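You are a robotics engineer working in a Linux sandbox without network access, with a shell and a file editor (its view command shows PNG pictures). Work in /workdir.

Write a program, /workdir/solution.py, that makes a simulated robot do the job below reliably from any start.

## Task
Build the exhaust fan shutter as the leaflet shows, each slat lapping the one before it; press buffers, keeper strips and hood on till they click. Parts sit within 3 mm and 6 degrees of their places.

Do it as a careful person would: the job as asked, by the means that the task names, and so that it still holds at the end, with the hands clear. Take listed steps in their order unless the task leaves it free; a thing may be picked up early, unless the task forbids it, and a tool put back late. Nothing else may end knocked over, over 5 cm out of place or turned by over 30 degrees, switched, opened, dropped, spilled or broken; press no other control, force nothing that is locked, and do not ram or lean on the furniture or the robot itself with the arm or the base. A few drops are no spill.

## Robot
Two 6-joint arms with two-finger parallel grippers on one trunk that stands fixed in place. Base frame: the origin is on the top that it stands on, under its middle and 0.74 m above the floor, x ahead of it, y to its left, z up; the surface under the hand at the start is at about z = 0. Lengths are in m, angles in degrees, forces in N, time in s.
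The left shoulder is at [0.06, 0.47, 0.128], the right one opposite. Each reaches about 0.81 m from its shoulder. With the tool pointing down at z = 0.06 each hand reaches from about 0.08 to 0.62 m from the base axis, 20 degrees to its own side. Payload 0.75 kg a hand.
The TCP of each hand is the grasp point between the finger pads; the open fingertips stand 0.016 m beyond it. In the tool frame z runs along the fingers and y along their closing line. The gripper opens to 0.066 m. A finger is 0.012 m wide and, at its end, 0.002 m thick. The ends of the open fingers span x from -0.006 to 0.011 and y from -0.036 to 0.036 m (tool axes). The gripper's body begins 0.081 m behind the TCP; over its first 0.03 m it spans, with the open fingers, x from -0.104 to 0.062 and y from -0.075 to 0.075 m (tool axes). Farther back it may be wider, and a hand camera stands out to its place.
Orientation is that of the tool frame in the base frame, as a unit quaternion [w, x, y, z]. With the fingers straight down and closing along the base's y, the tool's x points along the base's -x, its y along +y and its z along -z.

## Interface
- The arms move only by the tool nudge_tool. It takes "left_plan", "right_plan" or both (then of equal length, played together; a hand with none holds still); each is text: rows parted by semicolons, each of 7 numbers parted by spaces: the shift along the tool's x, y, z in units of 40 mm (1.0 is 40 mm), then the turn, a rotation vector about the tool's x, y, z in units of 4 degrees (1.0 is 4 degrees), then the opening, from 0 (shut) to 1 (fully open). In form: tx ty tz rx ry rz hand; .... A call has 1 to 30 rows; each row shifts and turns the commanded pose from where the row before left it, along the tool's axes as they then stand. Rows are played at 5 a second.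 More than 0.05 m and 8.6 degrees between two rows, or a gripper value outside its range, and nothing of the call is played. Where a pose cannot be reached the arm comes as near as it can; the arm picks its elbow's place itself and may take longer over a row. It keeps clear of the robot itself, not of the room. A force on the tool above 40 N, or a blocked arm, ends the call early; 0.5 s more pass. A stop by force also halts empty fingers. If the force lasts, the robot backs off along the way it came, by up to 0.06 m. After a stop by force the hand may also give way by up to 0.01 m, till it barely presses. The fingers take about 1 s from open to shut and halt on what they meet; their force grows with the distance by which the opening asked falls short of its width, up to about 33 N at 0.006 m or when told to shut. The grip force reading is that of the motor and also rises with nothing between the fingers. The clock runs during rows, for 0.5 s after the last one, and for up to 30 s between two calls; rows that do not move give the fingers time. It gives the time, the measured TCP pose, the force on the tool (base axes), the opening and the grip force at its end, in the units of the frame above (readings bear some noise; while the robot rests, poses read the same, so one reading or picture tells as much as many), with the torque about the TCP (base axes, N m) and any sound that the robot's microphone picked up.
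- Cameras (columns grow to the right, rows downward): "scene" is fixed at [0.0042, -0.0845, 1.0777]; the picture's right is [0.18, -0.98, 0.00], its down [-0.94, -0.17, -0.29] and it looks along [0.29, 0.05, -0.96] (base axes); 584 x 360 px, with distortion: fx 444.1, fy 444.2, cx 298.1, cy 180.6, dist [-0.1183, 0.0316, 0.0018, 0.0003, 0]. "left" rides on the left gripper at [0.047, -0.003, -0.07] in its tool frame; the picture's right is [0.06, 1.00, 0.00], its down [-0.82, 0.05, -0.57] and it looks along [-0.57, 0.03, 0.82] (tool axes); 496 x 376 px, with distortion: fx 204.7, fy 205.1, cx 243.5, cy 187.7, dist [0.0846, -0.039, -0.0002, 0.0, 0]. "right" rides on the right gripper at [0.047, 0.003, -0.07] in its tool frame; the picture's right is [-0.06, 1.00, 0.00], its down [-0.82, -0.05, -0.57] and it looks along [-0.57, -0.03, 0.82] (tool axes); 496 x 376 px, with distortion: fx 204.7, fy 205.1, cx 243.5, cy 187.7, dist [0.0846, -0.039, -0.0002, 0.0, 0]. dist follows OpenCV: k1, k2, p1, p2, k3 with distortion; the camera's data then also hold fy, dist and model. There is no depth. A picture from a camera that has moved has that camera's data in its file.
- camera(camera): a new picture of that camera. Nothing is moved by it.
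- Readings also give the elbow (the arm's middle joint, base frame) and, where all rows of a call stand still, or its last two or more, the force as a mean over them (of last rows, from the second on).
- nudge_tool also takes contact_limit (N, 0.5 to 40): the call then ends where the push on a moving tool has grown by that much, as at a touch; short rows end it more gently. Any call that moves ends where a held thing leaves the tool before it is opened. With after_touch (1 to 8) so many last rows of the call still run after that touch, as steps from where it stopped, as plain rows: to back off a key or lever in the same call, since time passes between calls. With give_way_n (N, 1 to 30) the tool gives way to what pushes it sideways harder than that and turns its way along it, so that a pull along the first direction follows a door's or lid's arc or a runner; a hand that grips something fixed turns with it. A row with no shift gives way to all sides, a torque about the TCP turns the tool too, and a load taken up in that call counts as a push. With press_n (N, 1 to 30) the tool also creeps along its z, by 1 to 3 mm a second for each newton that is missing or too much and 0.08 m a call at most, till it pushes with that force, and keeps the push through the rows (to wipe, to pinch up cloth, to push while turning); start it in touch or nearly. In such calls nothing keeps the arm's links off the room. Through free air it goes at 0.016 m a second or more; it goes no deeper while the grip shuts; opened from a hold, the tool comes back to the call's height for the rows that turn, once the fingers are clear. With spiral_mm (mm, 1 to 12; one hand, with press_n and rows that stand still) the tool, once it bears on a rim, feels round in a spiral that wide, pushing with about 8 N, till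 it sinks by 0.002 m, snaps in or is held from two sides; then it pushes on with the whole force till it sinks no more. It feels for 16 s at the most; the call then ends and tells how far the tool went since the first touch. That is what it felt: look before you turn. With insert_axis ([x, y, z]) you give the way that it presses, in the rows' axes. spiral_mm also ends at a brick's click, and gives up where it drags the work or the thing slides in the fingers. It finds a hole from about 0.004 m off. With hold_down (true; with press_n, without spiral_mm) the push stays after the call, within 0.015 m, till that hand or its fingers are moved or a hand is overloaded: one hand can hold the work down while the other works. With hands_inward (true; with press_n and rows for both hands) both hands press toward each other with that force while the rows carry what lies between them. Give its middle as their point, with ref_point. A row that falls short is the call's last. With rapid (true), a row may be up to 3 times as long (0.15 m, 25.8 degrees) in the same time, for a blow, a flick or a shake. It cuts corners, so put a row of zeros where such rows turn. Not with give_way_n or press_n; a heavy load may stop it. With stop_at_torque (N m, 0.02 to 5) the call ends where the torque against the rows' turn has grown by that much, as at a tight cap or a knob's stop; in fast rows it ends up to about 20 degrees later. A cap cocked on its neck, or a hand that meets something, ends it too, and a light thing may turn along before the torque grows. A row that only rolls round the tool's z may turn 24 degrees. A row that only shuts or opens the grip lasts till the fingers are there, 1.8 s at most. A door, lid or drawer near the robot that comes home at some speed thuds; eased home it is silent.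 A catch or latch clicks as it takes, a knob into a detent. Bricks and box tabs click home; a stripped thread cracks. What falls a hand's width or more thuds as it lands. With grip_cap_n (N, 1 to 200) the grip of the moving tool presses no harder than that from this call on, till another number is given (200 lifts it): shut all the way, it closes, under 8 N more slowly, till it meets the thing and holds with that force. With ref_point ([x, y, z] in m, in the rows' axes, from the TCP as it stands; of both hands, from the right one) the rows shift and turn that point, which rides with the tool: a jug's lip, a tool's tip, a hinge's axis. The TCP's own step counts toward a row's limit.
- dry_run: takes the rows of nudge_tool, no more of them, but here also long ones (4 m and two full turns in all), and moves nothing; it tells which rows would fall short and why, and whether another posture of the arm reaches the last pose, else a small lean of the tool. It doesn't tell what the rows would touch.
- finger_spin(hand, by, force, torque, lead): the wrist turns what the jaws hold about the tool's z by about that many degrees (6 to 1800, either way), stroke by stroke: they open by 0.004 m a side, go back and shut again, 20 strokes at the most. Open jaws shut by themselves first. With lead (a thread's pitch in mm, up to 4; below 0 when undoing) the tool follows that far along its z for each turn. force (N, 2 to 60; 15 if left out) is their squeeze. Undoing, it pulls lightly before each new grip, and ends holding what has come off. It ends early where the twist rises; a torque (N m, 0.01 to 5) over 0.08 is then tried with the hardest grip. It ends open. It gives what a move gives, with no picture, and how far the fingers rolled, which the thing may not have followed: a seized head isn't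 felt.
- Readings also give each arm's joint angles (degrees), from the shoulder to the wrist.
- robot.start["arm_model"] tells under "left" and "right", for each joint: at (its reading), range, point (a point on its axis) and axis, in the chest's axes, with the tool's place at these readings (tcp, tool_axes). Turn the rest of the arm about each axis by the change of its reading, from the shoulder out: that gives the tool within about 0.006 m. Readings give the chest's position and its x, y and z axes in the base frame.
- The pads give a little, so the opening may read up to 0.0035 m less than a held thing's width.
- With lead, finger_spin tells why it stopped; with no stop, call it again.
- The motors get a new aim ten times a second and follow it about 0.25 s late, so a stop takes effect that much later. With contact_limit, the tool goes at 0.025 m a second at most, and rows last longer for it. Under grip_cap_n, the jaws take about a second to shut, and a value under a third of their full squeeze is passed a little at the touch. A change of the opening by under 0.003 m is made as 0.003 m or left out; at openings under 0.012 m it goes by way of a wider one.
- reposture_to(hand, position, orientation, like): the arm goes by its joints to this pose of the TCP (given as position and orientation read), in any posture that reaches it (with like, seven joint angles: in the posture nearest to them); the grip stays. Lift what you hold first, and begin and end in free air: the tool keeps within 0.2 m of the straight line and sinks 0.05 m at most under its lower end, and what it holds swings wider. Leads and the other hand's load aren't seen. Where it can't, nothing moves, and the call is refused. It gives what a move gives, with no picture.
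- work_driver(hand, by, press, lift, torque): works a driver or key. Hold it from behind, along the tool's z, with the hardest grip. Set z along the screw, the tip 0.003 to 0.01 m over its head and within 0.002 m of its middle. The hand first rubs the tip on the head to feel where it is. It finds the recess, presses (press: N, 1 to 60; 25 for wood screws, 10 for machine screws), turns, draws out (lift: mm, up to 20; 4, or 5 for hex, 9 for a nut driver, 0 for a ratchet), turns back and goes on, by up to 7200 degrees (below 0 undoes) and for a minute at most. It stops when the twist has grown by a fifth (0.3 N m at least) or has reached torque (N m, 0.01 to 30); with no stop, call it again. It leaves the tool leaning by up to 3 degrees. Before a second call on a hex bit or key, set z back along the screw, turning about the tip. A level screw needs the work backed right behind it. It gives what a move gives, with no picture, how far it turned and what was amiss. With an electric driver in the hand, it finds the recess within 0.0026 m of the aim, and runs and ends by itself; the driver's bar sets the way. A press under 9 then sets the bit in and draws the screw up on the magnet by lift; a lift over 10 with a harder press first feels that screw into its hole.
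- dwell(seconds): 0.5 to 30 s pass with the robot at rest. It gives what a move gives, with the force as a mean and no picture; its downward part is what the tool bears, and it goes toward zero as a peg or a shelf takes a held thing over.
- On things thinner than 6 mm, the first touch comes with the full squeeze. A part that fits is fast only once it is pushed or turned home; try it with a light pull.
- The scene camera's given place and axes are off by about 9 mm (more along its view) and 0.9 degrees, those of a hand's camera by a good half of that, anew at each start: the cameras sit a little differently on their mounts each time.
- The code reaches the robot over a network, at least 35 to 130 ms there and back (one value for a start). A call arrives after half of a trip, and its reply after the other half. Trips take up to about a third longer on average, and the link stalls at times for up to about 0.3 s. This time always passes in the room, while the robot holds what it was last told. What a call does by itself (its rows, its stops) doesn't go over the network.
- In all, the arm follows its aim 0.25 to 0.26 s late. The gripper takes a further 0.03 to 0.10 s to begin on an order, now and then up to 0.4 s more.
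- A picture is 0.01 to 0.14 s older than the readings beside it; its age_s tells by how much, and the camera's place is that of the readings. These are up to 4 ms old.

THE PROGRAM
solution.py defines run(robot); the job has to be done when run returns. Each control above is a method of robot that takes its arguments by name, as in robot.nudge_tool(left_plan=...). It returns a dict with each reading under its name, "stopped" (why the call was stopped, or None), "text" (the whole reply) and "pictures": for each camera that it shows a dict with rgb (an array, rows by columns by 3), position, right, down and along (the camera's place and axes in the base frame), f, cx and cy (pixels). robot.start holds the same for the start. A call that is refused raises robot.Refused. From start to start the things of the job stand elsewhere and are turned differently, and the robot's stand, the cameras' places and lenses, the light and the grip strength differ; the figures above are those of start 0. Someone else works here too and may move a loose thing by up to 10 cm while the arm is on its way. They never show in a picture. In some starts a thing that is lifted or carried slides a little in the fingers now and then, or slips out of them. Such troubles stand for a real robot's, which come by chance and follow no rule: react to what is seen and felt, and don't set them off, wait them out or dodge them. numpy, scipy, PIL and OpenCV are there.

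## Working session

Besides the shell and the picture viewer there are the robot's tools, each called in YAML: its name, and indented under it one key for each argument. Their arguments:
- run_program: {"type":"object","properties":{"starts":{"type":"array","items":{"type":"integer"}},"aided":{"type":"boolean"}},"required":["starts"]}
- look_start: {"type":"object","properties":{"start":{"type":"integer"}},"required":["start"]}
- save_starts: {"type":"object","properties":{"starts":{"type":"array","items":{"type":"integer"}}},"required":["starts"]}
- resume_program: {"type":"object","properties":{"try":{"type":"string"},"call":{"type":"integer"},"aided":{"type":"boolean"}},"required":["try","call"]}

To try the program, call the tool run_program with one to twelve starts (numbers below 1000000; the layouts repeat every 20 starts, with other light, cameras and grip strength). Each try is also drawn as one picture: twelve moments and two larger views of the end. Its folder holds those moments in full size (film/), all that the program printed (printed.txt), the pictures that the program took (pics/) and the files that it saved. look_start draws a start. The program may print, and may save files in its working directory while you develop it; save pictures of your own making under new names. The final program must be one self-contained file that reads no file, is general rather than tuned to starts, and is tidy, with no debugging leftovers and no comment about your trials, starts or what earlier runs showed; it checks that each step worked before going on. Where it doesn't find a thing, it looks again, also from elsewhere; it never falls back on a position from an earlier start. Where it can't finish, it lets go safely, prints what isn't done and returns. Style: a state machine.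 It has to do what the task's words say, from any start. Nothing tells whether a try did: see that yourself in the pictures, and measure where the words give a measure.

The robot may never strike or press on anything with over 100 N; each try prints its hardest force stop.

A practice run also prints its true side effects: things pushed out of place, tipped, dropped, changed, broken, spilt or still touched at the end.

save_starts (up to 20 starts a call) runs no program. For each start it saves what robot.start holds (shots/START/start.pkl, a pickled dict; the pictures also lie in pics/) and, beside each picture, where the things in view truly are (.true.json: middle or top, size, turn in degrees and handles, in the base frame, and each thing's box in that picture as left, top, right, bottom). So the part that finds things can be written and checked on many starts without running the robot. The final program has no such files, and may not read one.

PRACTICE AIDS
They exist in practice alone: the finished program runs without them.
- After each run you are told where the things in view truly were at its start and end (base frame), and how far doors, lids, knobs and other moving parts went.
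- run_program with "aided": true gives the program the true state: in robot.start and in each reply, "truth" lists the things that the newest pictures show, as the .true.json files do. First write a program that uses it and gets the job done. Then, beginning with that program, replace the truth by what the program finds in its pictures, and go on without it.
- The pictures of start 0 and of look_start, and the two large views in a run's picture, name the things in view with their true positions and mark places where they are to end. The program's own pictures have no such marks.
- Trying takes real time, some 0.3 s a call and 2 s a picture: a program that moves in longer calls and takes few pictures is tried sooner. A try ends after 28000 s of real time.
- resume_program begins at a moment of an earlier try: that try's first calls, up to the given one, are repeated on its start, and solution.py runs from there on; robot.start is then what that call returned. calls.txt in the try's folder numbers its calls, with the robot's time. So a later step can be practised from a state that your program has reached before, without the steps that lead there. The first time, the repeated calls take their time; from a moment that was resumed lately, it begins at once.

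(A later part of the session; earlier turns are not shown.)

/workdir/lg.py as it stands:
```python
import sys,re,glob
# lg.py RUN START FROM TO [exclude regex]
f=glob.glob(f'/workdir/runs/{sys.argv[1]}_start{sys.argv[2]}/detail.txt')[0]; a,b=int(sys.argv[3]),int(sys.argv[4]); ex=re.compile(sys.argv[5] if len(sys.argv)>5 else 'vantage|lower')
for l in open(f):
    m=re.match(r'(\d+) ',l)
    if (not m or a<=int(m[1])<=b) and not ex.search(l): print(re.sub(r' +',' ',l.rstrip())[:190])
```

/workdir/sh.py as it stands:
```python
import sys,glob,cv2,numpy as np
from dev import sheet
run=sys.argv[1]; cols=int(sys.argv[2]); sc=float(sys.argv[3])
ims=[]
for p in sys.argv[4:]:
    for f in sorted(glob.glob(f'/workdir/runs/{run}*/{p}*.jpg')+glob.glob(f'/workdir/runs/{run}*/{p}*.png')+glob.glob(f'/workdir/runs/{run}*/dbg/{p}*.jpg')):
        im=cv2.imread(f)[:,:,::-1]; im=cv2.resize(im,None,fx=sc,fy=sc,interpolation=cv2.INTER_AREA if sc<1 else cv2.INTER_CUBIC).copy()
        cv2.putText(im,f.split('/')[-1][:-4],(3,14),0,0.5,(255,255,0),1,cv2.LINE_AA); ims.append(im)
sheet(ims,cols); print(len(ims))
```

run_program:
  starts: [304,314,310,302,305,306,307,308,316,301]

```text
start 304: the program ran to its end; ended at 1469 s after 840 calls; force stops 0; side effects: none; picture: runs/038_start304/film.png
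truly, at the start (base frame, m): shutter frame middle [0.255, 0.068, 0.022], turned -90.0 degrees; shutter slat middle [0.185, 0.313, 0.024], turned -89.0 degrees; shutter slat middle [0.249, 0.315, 0.024], turned -89.0 degrees; shutter slat middle [0.313, 0.317, 0.024], turned -89.0 degrees; shutter slat middle [0.373, 0.352, 0.023], turned 91.0 degrees; shutter slat middle [0.446, 0.237, 0.019], turned -86.0 degrees; insect screen middle [0.294, -0.129, 0.024], turned 85.0 degrees; rubber buffer middle [0.357, -0.282, 0.015], turned 170.0 degrees; keeper strip middle [0.207, -0.264, 0.015], turned 92.0 degrees; keeper strip middle [0.318, -0.387, 0.012], turned 24.0 degrees; rain hood middle [0.429, -0.183, 0.027], turned -93.0 degrees; trim board middle [0.303, -0.207, 0.008], turned -93.0 degrees; brown plug middle [0.475, -0.218, 0.006], turned 0.0 degrees; yellow plug middle [0.504, -0.218, 0.006], turned 0.0 degrees; slat board middle [0.314, 0.317, 0.011], turned -89.0 degrees; brown lead middle [0.475, -0.345, 0.003]
truly, at the end (base frame, m): shutter frame middle [0.265, 0.056, 0.022], turned -179.0 degrees; shutter slat middle [0.267, 0.005, 0.033], turned -179.0 degrees; shutter slat middle [0.265, 0.09, 0.033], turned -179.0 degrees; shutter slat middle [0.264, 0.117, 0.033], turned -179.0 degrees; shutter slat middle [0.265, 0.062, 0.033], turned -179.0 degrees; shutter slat middle [0.265, 0.034, 0.033], turned -179.0 degrees; keeper strip middle [0.346, 0.057, 0.04], turned 1.0 degrees; keeper strip middle [0.184, 0.055, 0.04], turned -179.0 degrees; rain hood middle [0.267, -0.03, 0.052], turned -179.0 degrees; slat board middle [0.313, 0.317, 0.011], turned -89.0 degrees; trim board middle [0.303, -0.207, 0.008], turned -93.0 degrees; brown lead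 middle [0.475, -0.345, 0.003]; brown plug middle [0.475, -0.218, 0.006], turned 0.0 degrees; yellow lead middle [0.505, -0.345, 0.003]; brown plug middle [0.475, -0.472, 0.006], turned 0.0 degrees; yellow plug middle [0.504, -0.218, 0.006], turned 0.0 degrees
216 buffer, pick: something is in the fingers' way
316 buffer, insert: the right arm was stopped: stopped in row 10 (right hand): the held thing left the tool; the commanded pose is now the measured one
320 buffer, find: not found
476 slat, insert: the left arm was stopped: stopped in row 4 (left hand): the held thing left the tool; the commanded pose is now the measured one
end: seated 11 calls 840 t 1468.9 real 2482 cpu 276 MB 288

start 314: the program ran to its end; ended at 776 s after 412 calls; force stops 0; side effects: none; picture: runs/038_start314/film.png
truly, at the start (base frame, m): shutter frame middle [0.279, 0.029, 0.022], turned -88.0 degrees; shutter slat middle [0.164, 0.25, 0.024], turned -88.0 degrees; shutter slat middle [0.228, 0.252, 0.024], turned -88.0 degrees; shutter slat middle [0.291, 0.255, 0.024], turned -88.0 degrees; shutter slat middle [0.355, 0.257, 0.024], turned -88.0 degrees; shutter slat middle [0.419, 0.259, 0.024], turned -88.0 degrees; insect screen middle [0.315, -0.205, 0.024], turned -90.0 degrees; rubber buffer middle [0.21, -0.111, 0.006], turned 176.0 degrees; rubber buffer middle [0.197, -0.461, 0.006], turned 104.0 degrees; keeper strip middle [0.275, -0.317, 0.015], turned -90.0 degrees; keeper strip middle [0.303, -0.396, 0.014], turned -73.0 degrees; rain hood middle [0.425, -0.225, 0.027], turned -90.0 degrees; leaflet middle [0.586, 0.135, 0.133], turned -93.0 degrees; slat board middle [0.292, 0.255, 0.011], turned -88.0 degrees; trim board middle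 [0.3, -0.255, 0.008], turned -90.0 degrees; brown plug middle [0.475, -0.268, 0.006], turned 0.0 degrees
truly, at the end (base frame, m): shutter frame middle [0.274, 0.04, 0.022], turned -173.0 degrees; shutter slat middle [0.164, 0.25, 0.024], turned -88.0 degrees; shutter slat middle [0.228, 0.252, 0.024], turned -88.0 degrees; shutter slat middle [0.291, 0.255, 0.024], turned -88.0 degrees; shutter slat middle [0.355, 0.257, 0.024], turned -88.0 degrees; shutter slat middle [0.419, 0.259, 0.024], turned -88.0 degrees; insect screen middle [0.274, 0.037, 0.012], turned -173.0 degrees; rubber buffer middle [0.394, -0.418, 0.006], turned -124.0 degrees; rubber buffer middle [0.225, 0.114, 0.025], turned 56.0 degrees; keeper strip middle [0.275, -0.317, 0.015], turned -90.0 degrees; keeper strip middle [0.303, -0.396, 0.014], turned -73.0 degrees; rain hood middle [0.425, -0.225, 0.027], turned -90.0 degrees; slat board middle [0.292, 0.255, 0.011], turned -88.0 degrees; trim board middle [0.3, -0.255, 0.008], turned -90.0 degrees; brown lead middle [0.475, -0.395, 0.003]; brown plug middle [0.475, -0.268, 0.006], turned 0.0 degrees
409 Not done: buffer, slat, slat, slat, slat, slat, keeper strip, keeper strip, hood
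end: seated 2 calls 412 t 776.4 real 1325 cpu 147 MB 271

start 310: the program ran to its end; ended at 1256 s after 700 calls; force stops 0; side effects: none; picture: runs/038_start310/film.png
truly, at the start (base frame, m): shutter frame middle [0.366, 0.022, 0.022], turned -94.0 degrees; shutter slat middle [0.214, 0.265, 0.024], turned -89.0 degrees; shutter slat middle [0.278, 0.266, 0.024], turned -89.0 degrees; shutter slat middle [0.342, 0.268, 0.024], turned -89.0 degrees; shutter slat middle [0.406, 0.269, 0.024], turned -89.0 degrees; shutter slat middle [0.47, 0.271, 0.024], turned -89.0 degrees; insect screen middle [0.328, -0.218, 0.024], turned -134.0 degrees; rubber buffer middle [0.199, -0.201, 0.006], turned 99.0 degrees; keeper strip middle [0.4, -0.417, 0.006], turned 88.0 degrees; keeper strip middle [0.245, -0.37, 0.015], turned 92.0 degrees; rain hood middle [0.485, -0.269, 0.012], turned 92.0 degrees; trim board middle [0.35, -0.255, 0.008], turned -90.0 degrees; brown plug middle [0.525, -0.268, 0.006], turned 0.0 degrees; yellow plug middle [0.554, -0.268, 0.006], turned 0.0 degrees; brown lead middle [0.525, -0.395, 0.003]; yellow lead middle [0.555, -0.395, 0.003]
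truly, at the end (base frame, m): shutter frame middle [0.281, 0.047, 0.022], turned -179.0 degrees; shutter slat middle [0.281, 0.08, 0.033], turned -179.0 degrees; shutter slat middle [0.28, 0.109, 0.033], turned -180.0 degrees; shutter slat middle [0.281, 0.025, 0.033], turned -179.0 degrees; shutter slat middle [0.282, -0.004, 0.033], turned -179.0 degrees; shutter slat middle [0.281, 0.053, 0.033], turned -179.0 degrees; insect screen middle [0.281, 0.044, 0.012], turned -180.0 degrees; keeper strip middle [0.2, 0.046, 0.04], turned -179.0 degrees; keeper strip middle [0.362, 0.048, 0.04], turned 0.0 degrees; rain hood middle [0.282, -0.039, 0.052], turned -179.0 degrees; slat board middle [0.343, 0.268, 0.011], turned -89.0 degrees; trim board middle [0.35, -0.255, 0.008], turned -90.0 degrees; brown lead middle [0.525, -0.395, 0.003]; brown plug middle [0.525, -0.268, 0.006], turned 0.0 degrees; yellow lead middle [0.555, -0.395, 0.003]; yellow plug middle [0.554, -0.268, 0.006], turned 0.0 degrees
end: seated 11 calls 700 t 1255.5 real 2211 cpu 245 MB 269

start 302: the program ran to its end; ended at 806 s after 397 calls; force stops 0; side effects: none; picture: runs/038_start302/film.png
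truly, at the start (base frame, m): shutter frame middle [0.271, 0.023, 0.022], turned 96.0 degrees; shutter slat middle [0.224, 0.275, 0.024], turned -95.0 degrees; shutter slat middle [0.288, 0.269, 0.024], turned -95.0 degrees; shutter slat middle [0.352, 0.264, 0.024], turned -95.0 degrees; shutter slat middle [0.416, 0.259, 0.024], turned -95.0 degrees; shutter slat middle [0.479, 0.254, 0.024], turned -95.0 degrees; insect screen middle [0.365, -0.205, 0.024], turned -90.0 degrees; rubber buffer middle [0.204, -0.162, 0.006], turned 87.0 degrees; rubber buffer middle [0.212, -0.434, 0.006], turned -140.0 degrees; keeper strip middle [0.206, -0.323, 0.015], turned -99.0 degrees; keeper strip middle [0.325, -0.367, 0.015], turned -90.0 degrees; rain hood middle [0.475, -0.225, 0.027], turned -90.0 degrees; trim board middle [0.35, -0.255, 0.008], turned -90.0 degrees; slat board middle [0.352, 0.264, 0.011], turned -95.0 degrees; brown plug middle [0.525, -0.268, 0.006], turned 0.0 degrees; yellow plug middle [0.554, -0.268, 0.006], turned 0.0 degrees
truly, at the end (base frame, m): shutter frame middle [0.279, 0.047, 0.022], turned 174.0 degrees; shutter slat middle [0.224, 0.275, 0.024], turned -95.0 degrees; shutter slat middle [0.288, 0.269, 0.024], turned -95.0 degrees; shutter slat middle [0.352, 0.264, 0.024], turned -95.0 degrees; shutter slat middle [0.416, 0.259, 0.024], turned -95.0 degrees; shutter slat middle [0.479, 0.254, 0.024], turned -95.0 degrees; insect screen middle [0.279, 0.045, 0.012], turned 174.0 degrees; rubber buffer middle [0.196, -0.097, 0.006], turned -47.0 degrees; rubber buffer middle [0.212, -0.434, 0.006], turned -140.0 degrees; keeper strip middle [0.206, -0.323, 0.015], turned -99.0 degrees; keeper strip middle [0.325, -0.367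, 0.015], turned -90.0 degrees; rain hood middle [0.475, -0.225, 0.027], turned -90.0 degrees; slat board middle [0.352, 0.264, 0.011], turned -95.0 degrees; trim board middle [0.35, -0.255, 0.008], turned -90.0 degrees; brown lead middle [0.525, -0.395, 0.003]; brown plug middle [0.525, -0.268, 0.006], turned 0.0 degrees
153 buffer, pick: it is not where it was
394 Not done: buffer, buffer, slat, slat, slat, slat, slat, keeper strip, keeper strip, hood
end: seated 1 calls 397 t 806.3 real 1268 cpu 155 MB 273

start 305: the program ran to its end; ended at 971 s after 607 calls; force stops 0; side effects: none; picture: runs/038_start305/film.png
truly, at the start (base frame, m): shutter frame middle [0.347, 0.02, 0.022], turned -100.0 degrees; shutter slat middle [0.192, 0.26, 0.024], turned -90.0 degrees; shutter slat middle [0.256, 0.26, 0.024], turned -90.0 degrees; shutter slat middle [0.32, 0.26, 0.024], turned -90.0 degrees; shutter slat middle [0.384, 0.26, 0.024], turned -90.0 degrees; shutter slat middle [0.448, 0.26, 0.024], turned -90.0 degrees; insect screen middle [0.316, -0.219, 0.024], turned -89.0 degrees; rubber buffer middle [0.199, -0.156, 0.015], turned 84.0 degrees; keeper strip middle [0.279, -0.332, 0.015], turned -89.0 degrees; keeper strip middle [0.28, -0.382, 0.015], turned -89.0 degrees; rain hood middle [0.427, -0.236, 0.027], turned -89.0 degrees; leaflet middle [0.593, 0.029, 0.133], turned -90.0 degrees; slat board middle [0.32, 0.26, 0.011], turned -90.0 degrees; trim board middle [0.303, -0.269, 0.008], turned -89.0 degrees; brown plug middle [0.475, -0.268, 0.006], turned 0.0 degrees; yellow plug middle [0.504, -0.268, 0.006], turned 0.0 degrees
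truly, at the end (base frame, m): shutter frame middle [0.277, 0.042, 0.022], turned -180.0 degrees; shutter slat middle [0.278, 0.019, 0.033], turned -180.0 degrees; shutter slat middle [0.278, 0.075, 0.033], turned -180.0 degrees; shutter slat middle [0.277, 0.104, 0.033], turned -180.0 degrees; shutter slat middle [0.277, 0.047, 0.033], turned -180.0 degrees; shutter slat middle [0.278, -0.009, 0.033], turned -180.0 degrees; keeper strip middle [0.358, 0.042, 0.04], turned 0.0 degrees; keeper strip middle [0.196, 0.042, 0.04], turned 0.0 degrees; rain hood middle [0.277, -0.044, 0.052], turned 180.0 degrees; trim board middle [0.303, -0.269, 0.008], turned -89.0 degrees; slat board middle [0.32, 0.26, 0.011], turned -90.0 degrees; brown lead middle [0.475, -0.395, 0.003]; brown plug middle [0.475, -0.268, 0.006], turned 0.0 degrees; yellow lead middle [0.505, -0.395, 0.003]; yellow plug middle [0.504, -0.268, 0.006], turned 0.0 degrees; orange work shirt middle [0.502, 0.492, 0.044], its own corners (two of the hem, then the upper outer ends) [[0.51, 0.398, 0.003], [0.483, 0.502, 0.002], [0.631, 0.411, 0.012], [0.443, 0.423, 0.001]], the middle of its top edge [0.534, 0.602, 0.004], 12% lying open
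end: seated 11 calls 607 t 971.0 real 1737 cpu 179 MB 266

start 306: the program ran to its end; ended at 1294 s after 756 calls; force stops 0; side effects: none; picture: runs/038_start306/film.png
truly, at the start (base frame, m): shutter frame middle [0.279, 0.045, 0.022], turned -89.0 degrees; shutter slat middle [0.17, 0.264, 0.024], turned -86.0 degrees; shutter slat middle [0.234, 0.268, 0.024], turned -86.0 degrees; shutter slat middle [0.297, 0.272, 0.024], turned -86.0 degrees; shutter slat middle [0.361, 0.277, 0.024], turned -86.0 degrees; shutter slat middle [0.425, 0.281, 0.024], turned -86.0 degrees; insect screen middle [0.309, -0.175, 0.023], turned 84.0 degrees; rubber buffer middle [0.21, -0.427, 0.006], turned -106.0 degrees; keeper strip middle [0.275, -0.317, 0.015], turned -90.0 degrees; keeper strip middle [0.275, -0.367, 0.015], turned -90.0 degrees; rain hood middle [0.488, -0.247, 0.018], turned 170.0 degrees; trim board middle [0.3, -0.255, 0.008], turned -90.0 degrees; leaflet middle [0.583, 0.055, 0.133], turned -91.0 degrees; slat board middle [0.298, 0.272, 0.011], turned -86.0 degrees; brown plug middle [0.475, -0.268, 0.006], turned 0.0 degrees; yellow plug middle [0.504, -0.268, 0.006], turned 0.0 degrees
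truly, at the end (base frame, m): shutter frame middle [0.277, 0.046, 0.022], turned 179.0 degrees; shutter slat middle [0.275, -0.006, 0.033], turned 180.0 degrees; shutter slat middle [0.277, 0.051, 0.033], turned 179.0 degrees; shutter slat middle [0.277, 0.079, 0.033], turned 179.0 degrees; shutter slat middle [0.278, 0.107, 0.033], turned 179.0 degrees; shutter slat middle [0.278, 0.023, 0.033], turned 180.0 degrees; insect screen middle [0.277, 0.044, 0.012], turned 180.0 degrees; keeper strip middle [0.196, 0.046, 0.04], turned -1.0 degrees; keeper strip middle [0.358, 0.045, 0.04], turned 0.0 degrees; rain hood middle [0.276, -0.04, 0.052], turned 180.0 degrees; slat board middle [0.298, 0.272, 0.011], turned -86.0 degrees; trim board middle [0.3, -0.255, 0.008], turned -90.0 degrees; brown lead middle [0.475, -0.395, 0.003]; brown plug middle [0.475, -0.268, 0.006], turned 0.0 degrees; yellow plug middle [0.504, -0.268, 0.006], turned 0.0 degrees; yellow lead middle [0.505, -0.395, 0.003]
493 keeper strip, insert: the right arm was stopped: stopped in row 10 (right hand): the held thing left the tool; the commanded pose is now the measured one
554 keeper strip, find: not found
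598 keeper strip, insert: the right arm was stopped: stopped in row 13 (right hand): the held thing left the tool; the commanded pose is now the measured one
end: seated 11 calls 756 t 1294.2 real 2260 cpu 236 MB 301

start 307: the program ran to its end; ended at 1017 s after 622 calls; force stops 0; side effects: none; picture: runs/038_start307/film.png
truly, at the start (base frame, m): shutter frame middle [0.285, 0.072, 0.022], turned -101.0 degrees; shutter slat middle [0.198, 0.308, 0.024], turned -92.0 degrees; shutter slat middle [0.262, 0.306, 0.024], turned -92.0 degrees; shutter slat middle [0.326, 0.305, 0.024], turned -92.0 degrees; shutter slat middle [0.39, 0.303, 0.024], turned -92.0 degrees; shutter slat middle [0.454, 0.301, 0.024], turned -92.0 degrees; insect screen middle [0.365, -0.155, 0.024], turned -90.0 degrees; rubber buffer middle [0.263, -0.091, 0.015], turned -37.0 degrees; rubber buffer middle [0.202, -0.253, 0.006], turned -99.0 degrees; keeper strip middle [0.263, -0.416, 0.006], turned -58.0 degrees; keeper strip middle [0.254, -0.315, 0.015], turned -84.0 degrees; rain hood middle [0.475, -0.175, 0.027], turned -90.0 degrees; trim board middle [0.35, -0.205, 0.008], turned -90.0 degrees; slat board middle [0.326, 0.305, 0.011], turned -92.0 degrees; leaflet middle [0.634, 0.102, 0.133], turned -92.0 degrees; brown plug middle [0.525, -0.218, 0.006], turned 0.0 degrees
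truly, at the end (base frame, m): shutter frame middle [0.275, 0.048, 0.022], turned -174.0 degrees; shutter slat middle [0.277, 0.026, 0.033], turned -174.0 degrees; shutter slat middle [0.274, 0.053, 0.033], turned -174.0 degrees; shutter slat middle [0.272, 0.081, 0.033], turned -174.0 degrees; shutter slat middle [0.269, 0.109, 0.033], turned -174.0 degrees; shutter slat middle [0.281, -0.002, 0.033], turned -174.0 degrees; keeper strip middle [0.355, 0.056, 0.04], turned -174.0 degrees; keeper strip middle [0.194, 0.04, 0.04], turned 6.0 degrees; rain hood middle [0.283, -0.038, 0.052], turned -174.0 degrees; slat board middle [0.326, 0.305, 0.011], turned -92.0 degrees; trim board middle [0.35, -0.205, 0.008], turned -90.0 degrees; brown lead middle [0.525, -0.345, 0.003]; brown plug middle [0.525, -0.218, 0.006], turned 0.0 degrees; brown plug middle [0.525, -0.472, 0.006], turned 0.0 degrees; yellow lead middle [0.555, -0.345, 0.003]; yellow plug middle [0.554, -0.218, 0.006], turned 0.0 degrees
end: seated 11 calls 622 t 1016.7 real 1780 cpu 199 MB 272

start 308: the program ran to its end; ended at 513 s after 228 calls; force stops 0; side effects: none; picture: runs/038_start308/film.png
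truly, at the start (base frame, m): shutter frame middle [0.306, 0.036, 0.022], turned -88.0 degrees; shutter slat middle [0.184, 0.26, 0.024], turned -86.0 degrees; shutter slat middle [0.248, 0.265, 0.024], turned -86.0 degrees; shutter slat middle [0.312, 0.27, 0.024], turned -86.0 degrees; shutter slat middle [0.376, 0.275, 0.024], turned -86.0 degrees; shutter slat middle [0.44, 0.28, 0.024], turned -86.0 degrees; insect screen middle [0.297, -0.182, 0.024], turned -18.0 degrees; keeper strip middle [0.275, -0.317, 0.015], turned -90.0 degrees; keeper strip middle [0.244, -0.395, 0.014], turned -106.0 degrees; rain hood middle [0.456, -0.256, 0.011], turned 90.0 degrees; trim board middle [0.3, -0.255, 0.008], turned -90.0 degrees; brown plug middle [0.478, -0.268, 0.006], turned -1.0 degrees; leaflet middle [0.585, 0.025, 0.133], turned -90.0 degrees; slat board middle [0.312, 0.27, 0.011], turned -86.0 degrees; yellow plug middle [0.504, -0.268, 0.006], turned 0.0 degrees; yellow lead middle [0.505, -0.395, 0.003]
truly, at the end (base frame, m): shutter frame middle [0.28, 0.046, 0.022], turned -179.0 degrees; shutter slat middle [0.184, 0.26, 0.024], turned -86.0 degrees; shutter slat middle [0.248, 0.265, 0.024], turned -86.0 degrees; shutter slat middle [0.312, 0.27, 0.024], turned -86.0 degrees; shutter slat middle [0.376, 0.275, 0.024], turned -86.0 degrees; shutter slat middle [0.44, 0.28, 0.024], turned -86.0 degrees; insect screen middle [0.301, -0.18, 0.024], turned -17.0 degrees; rubber buffer middle [0.162, -0.329, 0.015], turned -76.0 degrees; keeper strip middle [0.275, -0.317, 0.015], turned -90.0 degrees; keeper strip middle [0.244, -0.395, 0.014], turned -106.0 degrees; rain hood middle [0.456, -0.256, 0.01], turned 90.0 degrees; trim board middle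 [0.3, -0.255, 0.008], turned -90.0 degrees; slat board middle [0.312, 0.27, 0.011], turned -86.0 degrees; brown lead middle [0.475, -0.395, 0.003]; brown plug middle [0.478, -0.268, 0.006], turned -1.0 degrees; yellow lead middle [0.505, -0.395, 0.003]
100 insect screen, pick: something is in the fingers' way
110 insect screen, pick: something is in the fingers' way
123 insect screen, pick: something is in the fingers' way
139 insect screen, pick: something is in the fingers' way
153 insect screen, pick: something is in the fingers' way
164 insect screen, pick: something is in the fingers' way
178 insect screen, pick: something is in the fingers' way
188 insect screen, pick: something is in the fingers' way
200 insect screen, pick: something is in the fingers' way
212 insect screen, pick: something is in the fingers' way
224 insect screen, pick: something is in the fingers' way
224 Not done: insect screen, buffer, buffer, slat, slat, slat, slat, slat, keeper strip, keeper strip, hood
end: seated 0 calls 228 t 512.6 real 870 cpu 132 MB 270

start 316: the program ran to its end; ended at 1053 s after 637 calls; force stops 0; side effects: none; picture: runs/038_start316/film.png
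truly, at the start (base frame, m): shutter frame middle [0.412, 0.068, 0.022], turned -87.0 degrees; shutter slat middle [0.219, 0.291, 0.024], turned -88.0 degrees; shutter slat middle [0.282, 0.293, 0.024], turned -88.0 degrees; shutter slat middle [0.346, 0.295, 0.024], turned -88.0 degrees; shutter slat middle [0.41, 0.296, 0.024], turned -88.0 degrees; shutter slat middle [0.474, 0.298, 0.024], turned -88.0 degrees; insect screen middle [0.365, -0.155, 0.024], turned -90.0 degrees; rubber buffer middle [0.238, -0.21, 0.015], turned -70.0 degrees; keeper strip middle [0.325, -0.267, 0.015], turned -90.0 degrees; keeper strip middle [0.29, -0.433, 0.006], turned -66.0 degrees; rain hood middle [0.475, -0.175, 0.027], turned -90.0 degrees; trim board middle [0.35, -0.205, 0.008], turned -90.0 degrees; slat board middle [0.347, 0.295, 0.011], turned -88.0 degrees; brown plug middle [0.525, -0.218, 0.006], turned 0.0 degrees; yellow plug middle [0.554, -0.218, 0.006], turned 0.0 degrees; leaflet middle [0.63, 0.114, 0.133], turned -91.0 degrees
truly, at the end (base frame, m): shutter frame middle [0.271, 0.042, 0.022], turned -180.0 degrees; shutter slat middle [0.272, 0.02, 0.033], turned -180.0 degrees; shutter slat middle [0.271, 0.104, 0.033], turned -180.0 degrees; shutter slat middle [0.27, 0.048, 0.033], turned -180.0 degrees; shutter slat middle [0.272, 0.076, 0.033], turned -180.0 degrees; shutter slat middle [0.273, -0.008, 0.033], turned -180.0 degrees; insect screen middle [0.27, 0.039, 0.012], turned -180.0 degrees; rubber buffer middle [0.311, 0.121, 0.025], turned 76.0 degrees; keeper strip middle [0.19, 0.042, 0.04], turned 0.0 degrees; keeper strip middle [0.352, 0.042, 0.04], turned 0.0 degrees; rain hood middle [0.272, -0.044, 0.052], turned -180.0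 degrees; slat board middle [0.347, 0.295, 0.011], turned -88.0 degrees; trim board middle [0.35, -0.205, 0.008], turned -90.0 degrees; brown lead middle [0.525, -0.345, 0.003]; brown plug middle [0.525, -0.218, 0.006], turned 0.0 degrees; brown plug middle [0.525, -0.472, 0.006], turned 0.0 degrees
544 keeper strip, insert: the right arm was stopped: stopped in row 6 (right hand): the held thing left the tool; the commanded pose is now the measured one
end: seated 11 calls 637 t 1052.8 real 1821 cpu 216 MB 274

start 301: the program ran to its end; ended at 1185 s after 685 calls; force stops 0; side effects: none; picture: runs/038_start301/film.png
truly, at the start (base frame, m): shutter frame middle [0.259, 0.019, 0.022], turned -9.0 degrees; shutter slat middle [0.175, 0.256, 0.024], turned -93.0 degrees; shutter slat middle [0.239, 0.253, 0.024], turned -93.0 degrees; shutter slat middle [0.302, 0.249, 0.024], turned -93.0 degrees; shutter slat middle [0.366, 0.246, 0.024], turned -93.0 degrees; shutter slat middle [0.43, 0.243, 0.024], turned -93.0 degrees; insect screen middle [0.315, -0.205, 0.024], turned -90.0 degrees; rubber buffer middle [0.172, -0.2, 0.015], turned -166.0 degrees; rubber buffer middle [0.153, -0.253, 0.006], turned 3.0 degrees; keeper strip middle [0.275, -0.317, 0.015], turned -90.0 degrees; keeper strip middle [0.282, -0.451, 0.011], turned -15.0 degrees; rain hood middle [0.425, -0.225, 0.027], turned -90.0 degrees; brown plug middle [0.475, -0.268, 0.006], turned 0.0 degrees; trim board middle [0.3, -0.255, 0.008], turned -90.0 degrees; yellow plug middle [0.504, -0.268, 0.006], turned 0.0 degrees; brown lead middle [0.475, -0.395, 0.003]
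truly, at the end (base frame, m): shutter frame middle [0.267, 0.037, 0.022], turned 175.0 degrees; shutter slat middle [0.261, -0.014, 0.033], turned 175.0 degrees; shutter slat middle [0.266, 0.043, 0.033], turned 175.0 degrees; shutter slat middle [0.27, 0.071, 0.033], turned 175.0 degrees; shutter slat middle [0.272, 0.099, 0.033], turned 175.0 degrees; shutter slat middle [0.265, 0.015, 0.033], turned 175.0 degrees; insect screen middle [0.266, 0.036, 0.012], turned 175.0 degrees; keeper strip middle [0.348, 0.03, 0.04], turned -5.0 degrees; keeper strip middle [0.186, 0.044, 0.04], turned 175.0 degrees; rain hood middle [0.26, -0.049, 0.052], turned 175.0 degrees; trim board middle [0.3, -0.255, 0.008], turned -90.0 degrees; slat board middle [0.303, 0.249, 0.011], turned -93.0 degrees; brown lead middle [0.475, -0.395, 0.003]; brown plug middle [0.475, -0.268, 0.006], turned 0.0 degrees; yellow plug middle [0.504, -0.268, 0.006], turned 0.0 degrees; yellow lead middle [0.505, -0.395, 0.003]
498 keeper strip, pick: something is in the fingers' way
680 hood, release: the right arm was stopped: stopped in row 3 (right hand): the held thing left the tool; the commanded pose is now the measured one
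end: seated 11 calls 685 t 1184.5 real 2058 cpu 227 MB 272
```

```bash
cd /workdir; python lg.py 038 314 150 412 'settle|vantage|lower|sight|leads|check|STATE (route|find|pick|set_down)' | cut -c1-150; echo;  python lg.py 038 302 135 412 'settle|vantage|lower|sight|leads|check|STATE (route|find|pick|set_down)' | cut -c1-150
```

```text
150 held W0.91 m0.96 w0.94 c0.77 s0.5 n33 [ 0.2 -0. 0.2 0. 0.1 0. ]
150 off [[4.6, 2.0, 22.5]]
156 held W0.92 m0.97 w0.96 c0.79 s0.3 n30 [-0.1 0. 0. 0.2 0.1 0. ]
156 off [[-0.0, 0.3, 9.4]]
163 held W0.92 m0.96 w0.95 c0.81 s1.0 n30 [-0. -0.1 0.6 0.4 0.3 0. ]
163 off [[-0.3, -0.4, 5.8]]
172 held W0.91 m0.96 w0.96 c0.76 s0.8 n33 [ 0.1 -0. 0.5 -0.1 0.1 0. ]
172 off [[0.5, 0.6, 11.5]]
178 held W0.92 m0.97 w0.97 c0.76 s0.5 n30 [0. 0. 0.3 0.1 0.1 0. ]
178 off [[-0.3, 0.3, 9.3]]
183 held W0.93 m0.97 w0.97 c0.79 s0.4 n31 [-0.1 0.1 0.1 0.4 0.3 0. ]
183 off [[0.4, -0.0, 1.1]]
183 STATE release buffer 1 t=313.5 real=583
184 press 12 [ 0.1 -1.4 6. ] [231.06 106.74 34.65]
185 press 20 [ 0.5 -2.3 11.8] [231.09 106.65 34.54]
186 ! None heard: snap
186 press 28 [ 0.2 -0.3 16.5] [231.03 106.46 34.14]
191 seated W0.96 m0.98 w0.98 c0.89 s0.5 n30 [-0.2 0.2 0.6 -0.1 -0.1 -0. ]
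191 STATE next_part buffer 2 t=326.0 real=610
195 examine buffer 0.899 0 0.935 [94, 93, 91, 90, 90, 80] at [209, -111, 6] -98 90
197 examine buffer 0.833 0 0.929 [93, 93, 93, 93, 93, 79, 77] at [210, -110, 7] 20 90
201 hollow {-1: np.float32(0.049535524)}
201 pick right 17.2 1 0.0025 28 0 0 0.013
208 grip 10.5 11.9
210 held W0.95 m0.99 w0.98 c0.85 s1.2 n25 [-0.1 -0.6 0.6 -0.1 -0. 0.5]
210 route inf 14
210 parking 6.38 [[ 0.38 -0.87 -0.32 0.14] [-0.66 -0.5 0.56 -0.08] [-0.64 0. -0.77 0.02] [ 0. 0. 0. 1. ]]
225 examine buffer 0.84 0 0.913 [92, 92, 75, 71, 71, 65] at [140, -73, 7] -2 2
228 examine buffer 0.805 0 0.914 [91, 91, 91, 65, 64, 64, 61] at [140, -72, 7] 1 1
230 hollow {1: np.float32(0.92721856)}
230 pick right 24.6 -1 0 35 0 0 0.013
239 grip 10.8 11.9
241 held W0.88 m0.94 w0.90 c0.80 s2.5 n35 [-0.7 0.3 0.4 1.5 2.3 -0.1]
241 route inf 22.7
241 parking 15.1 [[ 0.32 -0.86 -0.39 0.14] [-0.7 -0.5 0.52 -0.08] [-0.64 0.1 -0.76 0.02] [ 0. 0. 0. 1. ]]
257 examine buffer 0.828 0 0.878 [89, 88, 88, 79, 78, 66] at [143, -70, 9] -58 91
259 examine buffer 0.876 0 0.89 [89, 89, 89, 89, 73, 71, 71] at [141, -72, 6] 136 90
264 hollow {-1: np.float32(0.77255744)}
264 pick right 22.9 -1 0 28 0 0 0.013
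276 grip 10.5 11.9
278 held W0.95 m0.98 w0.97 c0.90 s1.7 n27 [-0. 0.1 1.1 0.3 0.2 0. ]
278 route inf 21.1
278 parking 14 [[-0.4 0.86 -0.31 0.15] [ 0.79 0.5 0.36 -0.08] [ 0.47 -0.1 -0.88 0.02] [ 0. 0. 0. 1. ]]
291 examine buffer 0.849 0 0.879 [89, 88, 87, 79, 78, 63] at [141, -69, 9] 46 90
293 examine buffer 0.871 0 0.868 [89, 88, 88, 88, 71, 71, 70] at [140, -70, 6] 117 87
298 hollow {-1: np.float32(0.9214419)}
298 pick right 23.9 -1 -0.0025 28 0 0 0.013
307 grip 10.8 11.9
309 held W0.82 m0.91 w0.89 c0.61 s1.6 n30 [ 0.1 0. 1. -0.3 -0.2 0.2]
309 route inf 21.3
309 parking 14.1 [[-0.94 0. -0.34 0.15] [-0.04 0.99 0.1 -0.07] [ 0.34 0.1 -0.93 0.02] [ 0. 0. 0. 1. ]]
323 examine buffer 0.836 0 0.924 [92, 92, 88, 82, 80, 74] at [140, -72, 9] -2 89
325 examine buffer 0.855 0 0.917 [92, 92, 92, 92, 91, 70, 65] at [140, -73, 8] -14 90
329 hollow {1: np.float32(0.44393665)}
329 pick right 23 -1 0 20 0 0 0.013
338 grip 10.8 11.9
340 held W0.94 m0.96 w0.95 c0.92 s2.1 n43 [-0. 0.2 1.3 -0. -1.1 0. ]
340 route inf 21.1
340 parking 13.9 [[-0.94 0. -0.34 0.15] [-0.04 0.99 0.1 -0.07] [ 0.34 0.1 -0.93 0.02] [ 0. 0. 0. 1. ]]
353 examine buffer 0.851 0 0.896 [90, 90, 87, 87, 82, 75] at [139, -67, 9] 178 90
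355 examine buffer 0.862 0 0.906 [92, 91, 91, 91, 91, 75, 69] at [139, -67, 7] 160 91
359 hollow {1: np.float32(0.568101)}
359 pick right 23.2 -1 0 20 0 0 0.013
368 grip 10.8 11.9
370 held W0.90 m0.94 w0.87 c0.88 s1.1 n39 [-0.1 -0. 0.7 0. 0.3 0. ]
370 route inf 21.1
370 parking 14.3 [[-0.94 0. -0.34 0.42] [ 0. 1. 0. -0.42] [ 0.34 0. -0.94 0.02] [ 0. 0. 0. 1. ]]
382 examine buffer 0.88 0 0.932 [93, 93, 91, 91, 64, 62] at [413, -420, 8] 171 91
384 examine buffer 0.908 0 0.941 [94, 93, 93, 93, 91, 68, 64] at [412, -420, 8] 157 90
389 hollow {1: np.float32(0.9825082), -1: np.float32(-0.027344193)}
389 pick right 17.5 -1 0 -28 0 0 0.013
397 grip 10.8 11.9
399 held W0.87 m0.96 w0.93 c0.70 s2.8 n38 [ 0.8 0. 1.3 -0. 0.9 0. ]
399 route inf 14.3
399 parking 7.16 [[-0.71 -0.5 -0.5 0.4 ] [-0.41 0.87 -0.29 -0.42] [ 0.57 0. -0.82 0.02] [ 0. 0. 0. 1. ]]
409 STATE give_up buffer 2 t=770.4 real=1316
409 PRINT Not done: buffer, slat, slat, slat, slat, slat, keeper strip, keeper strip, hood

135 held W0.81 m0.86 w0.72 c0.79 s0.4 n412 [-0. 0.1 -0.2 0.9 0.4 -0.1]
135 off [[0.0, 0.1, 1.3], [0.3, -0.2, -0.0]]
135 STATE release insect screen 0 t=274.2 real=459
140 seated W0.82 m0.89 w0.84 c0.68 s0.8 n284 [ 0.8 -0.1 -0.9 0.1 0. 0.1]
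140 STATE next_part insect screen 1 t=282.6 real=470
144 examine buffer 0.87 0 0.856 [85, 85, 84, 81, 62, 51] at [199, -162, 11] 0 89
146 examine buffer 0.882 0 0.862 [86, 85, 85, 85, 84, 72, 69] at [199, -164, 7] 20 92
151 hollow {1: np.float32(-0.033083133), -1: np.float32(-0.059213165)}
151 pick right 19.6 -1 -0.0025 -28 0 0 0.013
153 PRINT buffer, pick: it is not where it was
153 STATE recover buffer 1 t=316.5 real=523
155 STATE survey buffer 1 t=319.5 real=527
179 examine buffer 0.862 0 0.845 [84, 84, 82, 82, 64, 56] at [199, -163, 10] 1 89
181 examine buffer 0.905 0 0.903 [87, 86, 86, 86, 86, 71, 70] at [199, -164, 7] 21 91
186 hollow {1: np.float32(-0.043508764), -1: np.float32(-0.05859632)}
186 pick right 19 1 0.0025 28 0 0 0.013
195 grip 10.7 11.9
197 held W0.91 m0.97 w0.97 c0.78 s1.9 n39 [-0.4 0. -0.7 -0. 2.2 0.3]
197 route inf 13.7
197 parking 4.65 [[ 0.38 -0.87 -0.32 0.19] [-0.66 -0.5 0.56 -0.1 ] [-0.64 0. -0.77 0.02] [ 0. 0. 0. 1. ]]
211 examine buffer 0.826 0 0.918 [93, 93, 67, 66, 64, 63] at [190, -97, 9] 7 2
213 examine buffer 0.753 0 0.956 [93, 92, 92, 63, 61, 61, 59] at [190, -97, 9] -2 1
215 hollow {1: np.float32(0.80335796)}
215 pick right 24.4 -1 0 35 0 0 0.013
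226 grip 10.7 11.9
228 held W0.83 m0.91 w0.86 c0.79 s3.8 n38 [-0. 0.3 -0.9 2.3 5. 0.2]
228 slid W0.94 m0.98 w0.97 c0.82 s0.3 n34 [-0.2 0.4 -1.9 3.8 3.9 0.1]
228 route inf 22.9
228 parking 13.9 [[ 0.77 -0. -0.64 0.17] [-0.07 -0.99 -0.08 -0.14] [-0.64 0.1 -0.76 0.02] [ 0. 0. 0. 1. ]]
244 examine buffer 0.894 0 0.892 [90, 90, 87, 86, 78, 73] at [168, -146, 7] 0 88
246 examine buffer 0.842 0 0.877 [89, 89, 89, 89, 89, 63, 61] at [168, -146, 7] 4 88
250 hollow {1: np.float32(0.67647034)}
250 pick right 21.8 -1 0 10 0 0 0.013
257 grip 11 11.9
259 held W0.79 m0.86 w0.65 c0.82 s0.5 n38 [ 0.3 -0. 0.1 -0. -0.1 0.3]
259 route inf 21.1
259 parking 11.6 [[-0.48 0.86 -0.18 0.19] [ 0.86 0.5 0.1 -0.1 ] [ 0.17 -0.1 -0.98 0.02] [ 0. 0. 0. 1. ]]
273 examine buffer 0.79 0 0.854 [86, 86, 86, 76, 74, 70] at [188, -97, 8] -69 91
275 examine buffer 0.824 0 0.875 [88, 88, 87, 87, 71, 69, 68] at [189, -98, 7] 113 89
279 hollow {-1: np.float32(0.9411027)}
279 pick right 21.7 -1 0 10 0 0 0.013
287 grip 11 11.9
289 held W0.83 m0.86 w0.73 c0.92 s1.8 n38 [ 0.3 -0.4 1. -0.7 -0.4 0.1]
289 route inf 21
289 parking 12 [[-0.98 0. -0.17 0.17] [ 0. 1. 0. -0.15] [ 0.17 0. -0.98 0.02] [ 0. 0. 0. 1. ]]
302 examine buffer 0.883 0 0.898 [91, 90, 87, 87, 80, 74] at [164, -147, 6] -2 88
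304 examine buffer 0.849 0 0.884 [90, 90, 90, 90, 88, 64, 61] at [164, -147, 7] -3 88
309 hollow {1: np.float32(0.84400296)}
309 pick right 21.8 -1 0 10 0 0 0.013
317 grip 10.7 11.9
319 held W0.82 m0.88 w0.76 c0.80 s2.1 n38 [ 1. -0.1 0.3 0. 0.6 0.2]
319 route inf 21
319 parking 11.9 [[-0.49 0.87 -0.09 0.19] [ 0.85 0.5 0.15 -0.1 ] [ 0.17 0. -0.98 0.02] [ 0. 0. 0. 1. ]]
332 examine buffer 0.803 0 0.838 [85, 84, 84, 76, 74, 72] at [187, -94, 8] 118 90
334 examine buffer 0.826 0 0.886 [89, 89, 89, 89, 71, 68, 68] at [187, -95, 6] 115 89
338 hollow {-1: np.float32(1.1843791)}
338 pick right 21.8 1 0 10 0 0 0.013
346 grip 11.3 12.2
348 held W0.95 m0.99 w0.99 c0.84 s0.4 n25 [-0. -0. 0.2 0.1 -0.1 -0.1]
348 route inf 21
348 parking 12 [[-0.44 0.87 -0.23 0.19] [ 0.76 0.5 0.41 -0.1 ] [ 0.47 0. -0.88 0.02] [ 0. 0. 0. 1. ]]
361 examine buffer 0.874 0 0.902 [92, 91, 91, 82, 81, 74] at [186, -92, 6] 22 88
363 examine buffer 0.814 0 0.897 [91, 91, 91, 91, 76, 76, 69] at [186, -92, 6] 21 88
368 hollow {1: np.float32(0.09417924)}
368 pick right 16 -1 0 -28 0 0 0.013
378 grip 11 11.9
380 held W0.74 m0.89 w0.72 c0.54 s2.6 n39 [-1. -0.6 0.4 0.5 -1. -0. ]
380 route inf 14.2
380 parking 5.2 [[-0.41 0.87 -0.29 0.2 ] [ 0.71 0.5 0.5 -0.1 ] [ 0.57 0. -0.82 0.02] [ 0. 0. 0. 1. ]]
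394 STATE give_up buffer 1 t=799.1 real=1260
394 PRINT Not done: buffer, buffer, slat, slat, slat, slat, slat, keeper strip, keeper strip, hood
```

```bash
cd /workdir; python lg.py 038 308 84 142 'settle|vantage|leads|check' | cut -c1-150; python sh.py 038_start308 3 0.62 008*examine 009*examine 009*sight 0104* | cut -c1-100
```

```text
84 sight frame W0.93 m0.93 w0.88 c0.97 s0.6 n845 [-0.3 -0.1 0. 0.1 0.1 -0. ]
86 sight frame W0.95 m0.95 w0.91 c0.99 s0.4 n695 [ 0. -0.3 0.2 -0. 0. 0. ]
89 sight frame W0.88 m0.87 w0.82 c0.96 s1.2 n735 [ 0.7 -0.9 0.2 0.1 -0.2 -0.1]
91 sight frame W0.86 m0.88 w0.82 c0.96 s3.4 n753 [ 2.9 -3.2 0.1 -0. 0. -0.1]
91 STATE find insect screen 0 t=199.2 real=362
93 examine insect screen 0.586 162 0.783 [79, 79, 56] at [291, -184, 20] 162 1
95 examine insect screen 0.585 162 0.821 [80, 80, 80, 62] at [292, -185, 20] 162 1
95 sight insect screen W0.82 m0.88 w0.83 c0.70 s0.3 n458 [ 0.7 -1.3 0.1 0.1 0. 0. ]
95 sight insect screen W0.79 m0.86 w0.81 c0.61 s0.2 n494 [-0.5 1. -0.1 -0.1 -0.1 -0.1]
95 STATE pick insect screen 0 t=211.9 real=384
95 pick right 7.71 -1 0.018 10 0 0 0.013
98 sight insect screen W0.80 m0.87 w0.78 c0.69 s1.4 n499 [-0. -0.4 0.9 0.2 -0.3 -0.1]
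100 lower 18.8 [ 0.08 -0.55 18.75 0.07 -0.09 -0.06] F [-3.3 -3.5 11. ]
100 PRINT insect screen, pick: something is in the fingers' way
100 STATE recover insect screen 0 t=226.5 real=402
102 STATE find insect screen 0 t=229.3 real=407
104 examine insect screen 0.593 162 0.772 [77, 77, 57] at [292, -183, 21] 162 0
106 examine insect screen 0.586 162 0.825 [80, 80, 80, 63] at [293, -184, 21] 162 0
106 sight insect screen W0.83 m0.88 w0.85 c0.70 s0.2 n459 [ 0.7 -0.6 -0.1 0.1 0.1 0.1]
106 sight insect screen W0.77 m0.85 w0.79 c0.61 s0.3 n509 [-0.3 1.3 0.3 -0.1 -0.1 -0. ]
106 STATE pick insect screen 0 t=241.5 real=428
106 pick right 6.76 1 0.018 10 0 0 0.013
108 sight insect screen W0.79 m0.86 w0.76 c0.72 s1.7 n501 [-1.2 0.5 0.8 -0.1 -0.2 0.1]
110 lower 18.5 [ 0.89 0.15 18.52 0.42 0.06 -0.31] F [-0.6 -0.4 9. ]
110 PRINT insect screen, pick: something is in the fingers' way
110 STATE recover insect screen 0 t=247.7 real=437
112 STATE find insect screen 0 t=250.5 real=442
114 examine insect screen 0.599 162 0.774 [78, 78, 57] at [293, -182, 21] 162 0
116 examine insect screen 0.598 162 0.82 [80, 80, 80, 62] at [294, -183, 21] 162 0
118 examine insect screen 0.645 162 0.867 [82, 82, 82, 65] at [295, -183, 21] 162 0
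118 sight insect screen W0.86 m0.91 w0.81 c0.84 s0.4 n451 [ 1.7 -1. 0.3 0.2 0.1 -0. ]
118 sight insect screen W0.82 m0.88 w0.83 c0.70 s0.2 n469 [-0.8 -0.3 -0.2 -0.1 -0.1 0.1]
118 sight insect screen W0.78 m0.85 w0.80 c0.62 s0.4 n498 [-1.4 1.3 -0.1 -0.2 -0.1 -0.1]
118 STATE pick insect screen 0 t=265.9 real=471
118 pick right 5.5 -1 0.018 -10 0 0 0.013
120 sight insect screen W0.76 m0.87 w0.80 c0.73 s5.0 n433 [-5. 2. 1. -0.1 -0.7 0.1]
122 lower 17.2 [ 0.04 -0.13 17.15 -0.1 -0.07 0.12] F [ 0. -0.4 2.6]
123 lower 16.7 [ 0.22 0.16 16.74 -0.08 -0.1 0.11] F [-2.1 -2.2 12.1]
123 PRINT insect screen, pick: something is in the fingers' way
123 STATE recover insect screen 0 t=279.0 real=488
125 STATE find insect screen 0 t=281.8 real=493
127 examine insect screen 0.595 162 0.773 [78, 78, 56] at [295, -180, 23] 162 0
129 examine insect screen 0.618 162 0.813 [79, 79, 79, 62] at [295, -181, 23] 162 0
131 examine insect screen 0.531 162 0.854 [81, 81, 81, 63] at [297, -181, 23] 162 1
131 sight insect screen W0.86 m0.91 w0.83 c0.80 s0.5 n432 [ 1.9 -0.7 0.3 0.5 0.4 -0.2]
131 sight insect screen W0.82 m0.88 w0.83 c0.69 s0.3 n502 [-1.5 -0.1 -0.3 -0.3 -0.3 0.1]
131 sight insect screen W0.77 m0.85 w0.79 c0.62 s0.3 n503 [-1.4 0.5 -0.1 -0.2 -0.3 -0. ]
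131 STATE pick insect screen 0 t=296.5 real=523
131 pick right 3.03 1 0.018 -10 0 0 0.013
133 sight insect screen W0.82 m0.88 w0.66 c0.88 s1.0 n436 [ 0.7 -0.1 0.4 0.1 0. 0. ]
138 lower 16.5 [-0.65 -0.51 16.46 0.78 -0.22 0.02] F [1.8 2.1 1.3]
139 lower 16.6 [-0.69 -0.8 16.57 1.96 -0.55 0.11] F [-0.2 -0.1 6.6]
139 PRINT insect screen, pick: something is in the fingers' way
139 STATE recover insect screen 0 t=308.0 real=538
141 STATE find insect screen 0 t=310.8 real=543
9
```

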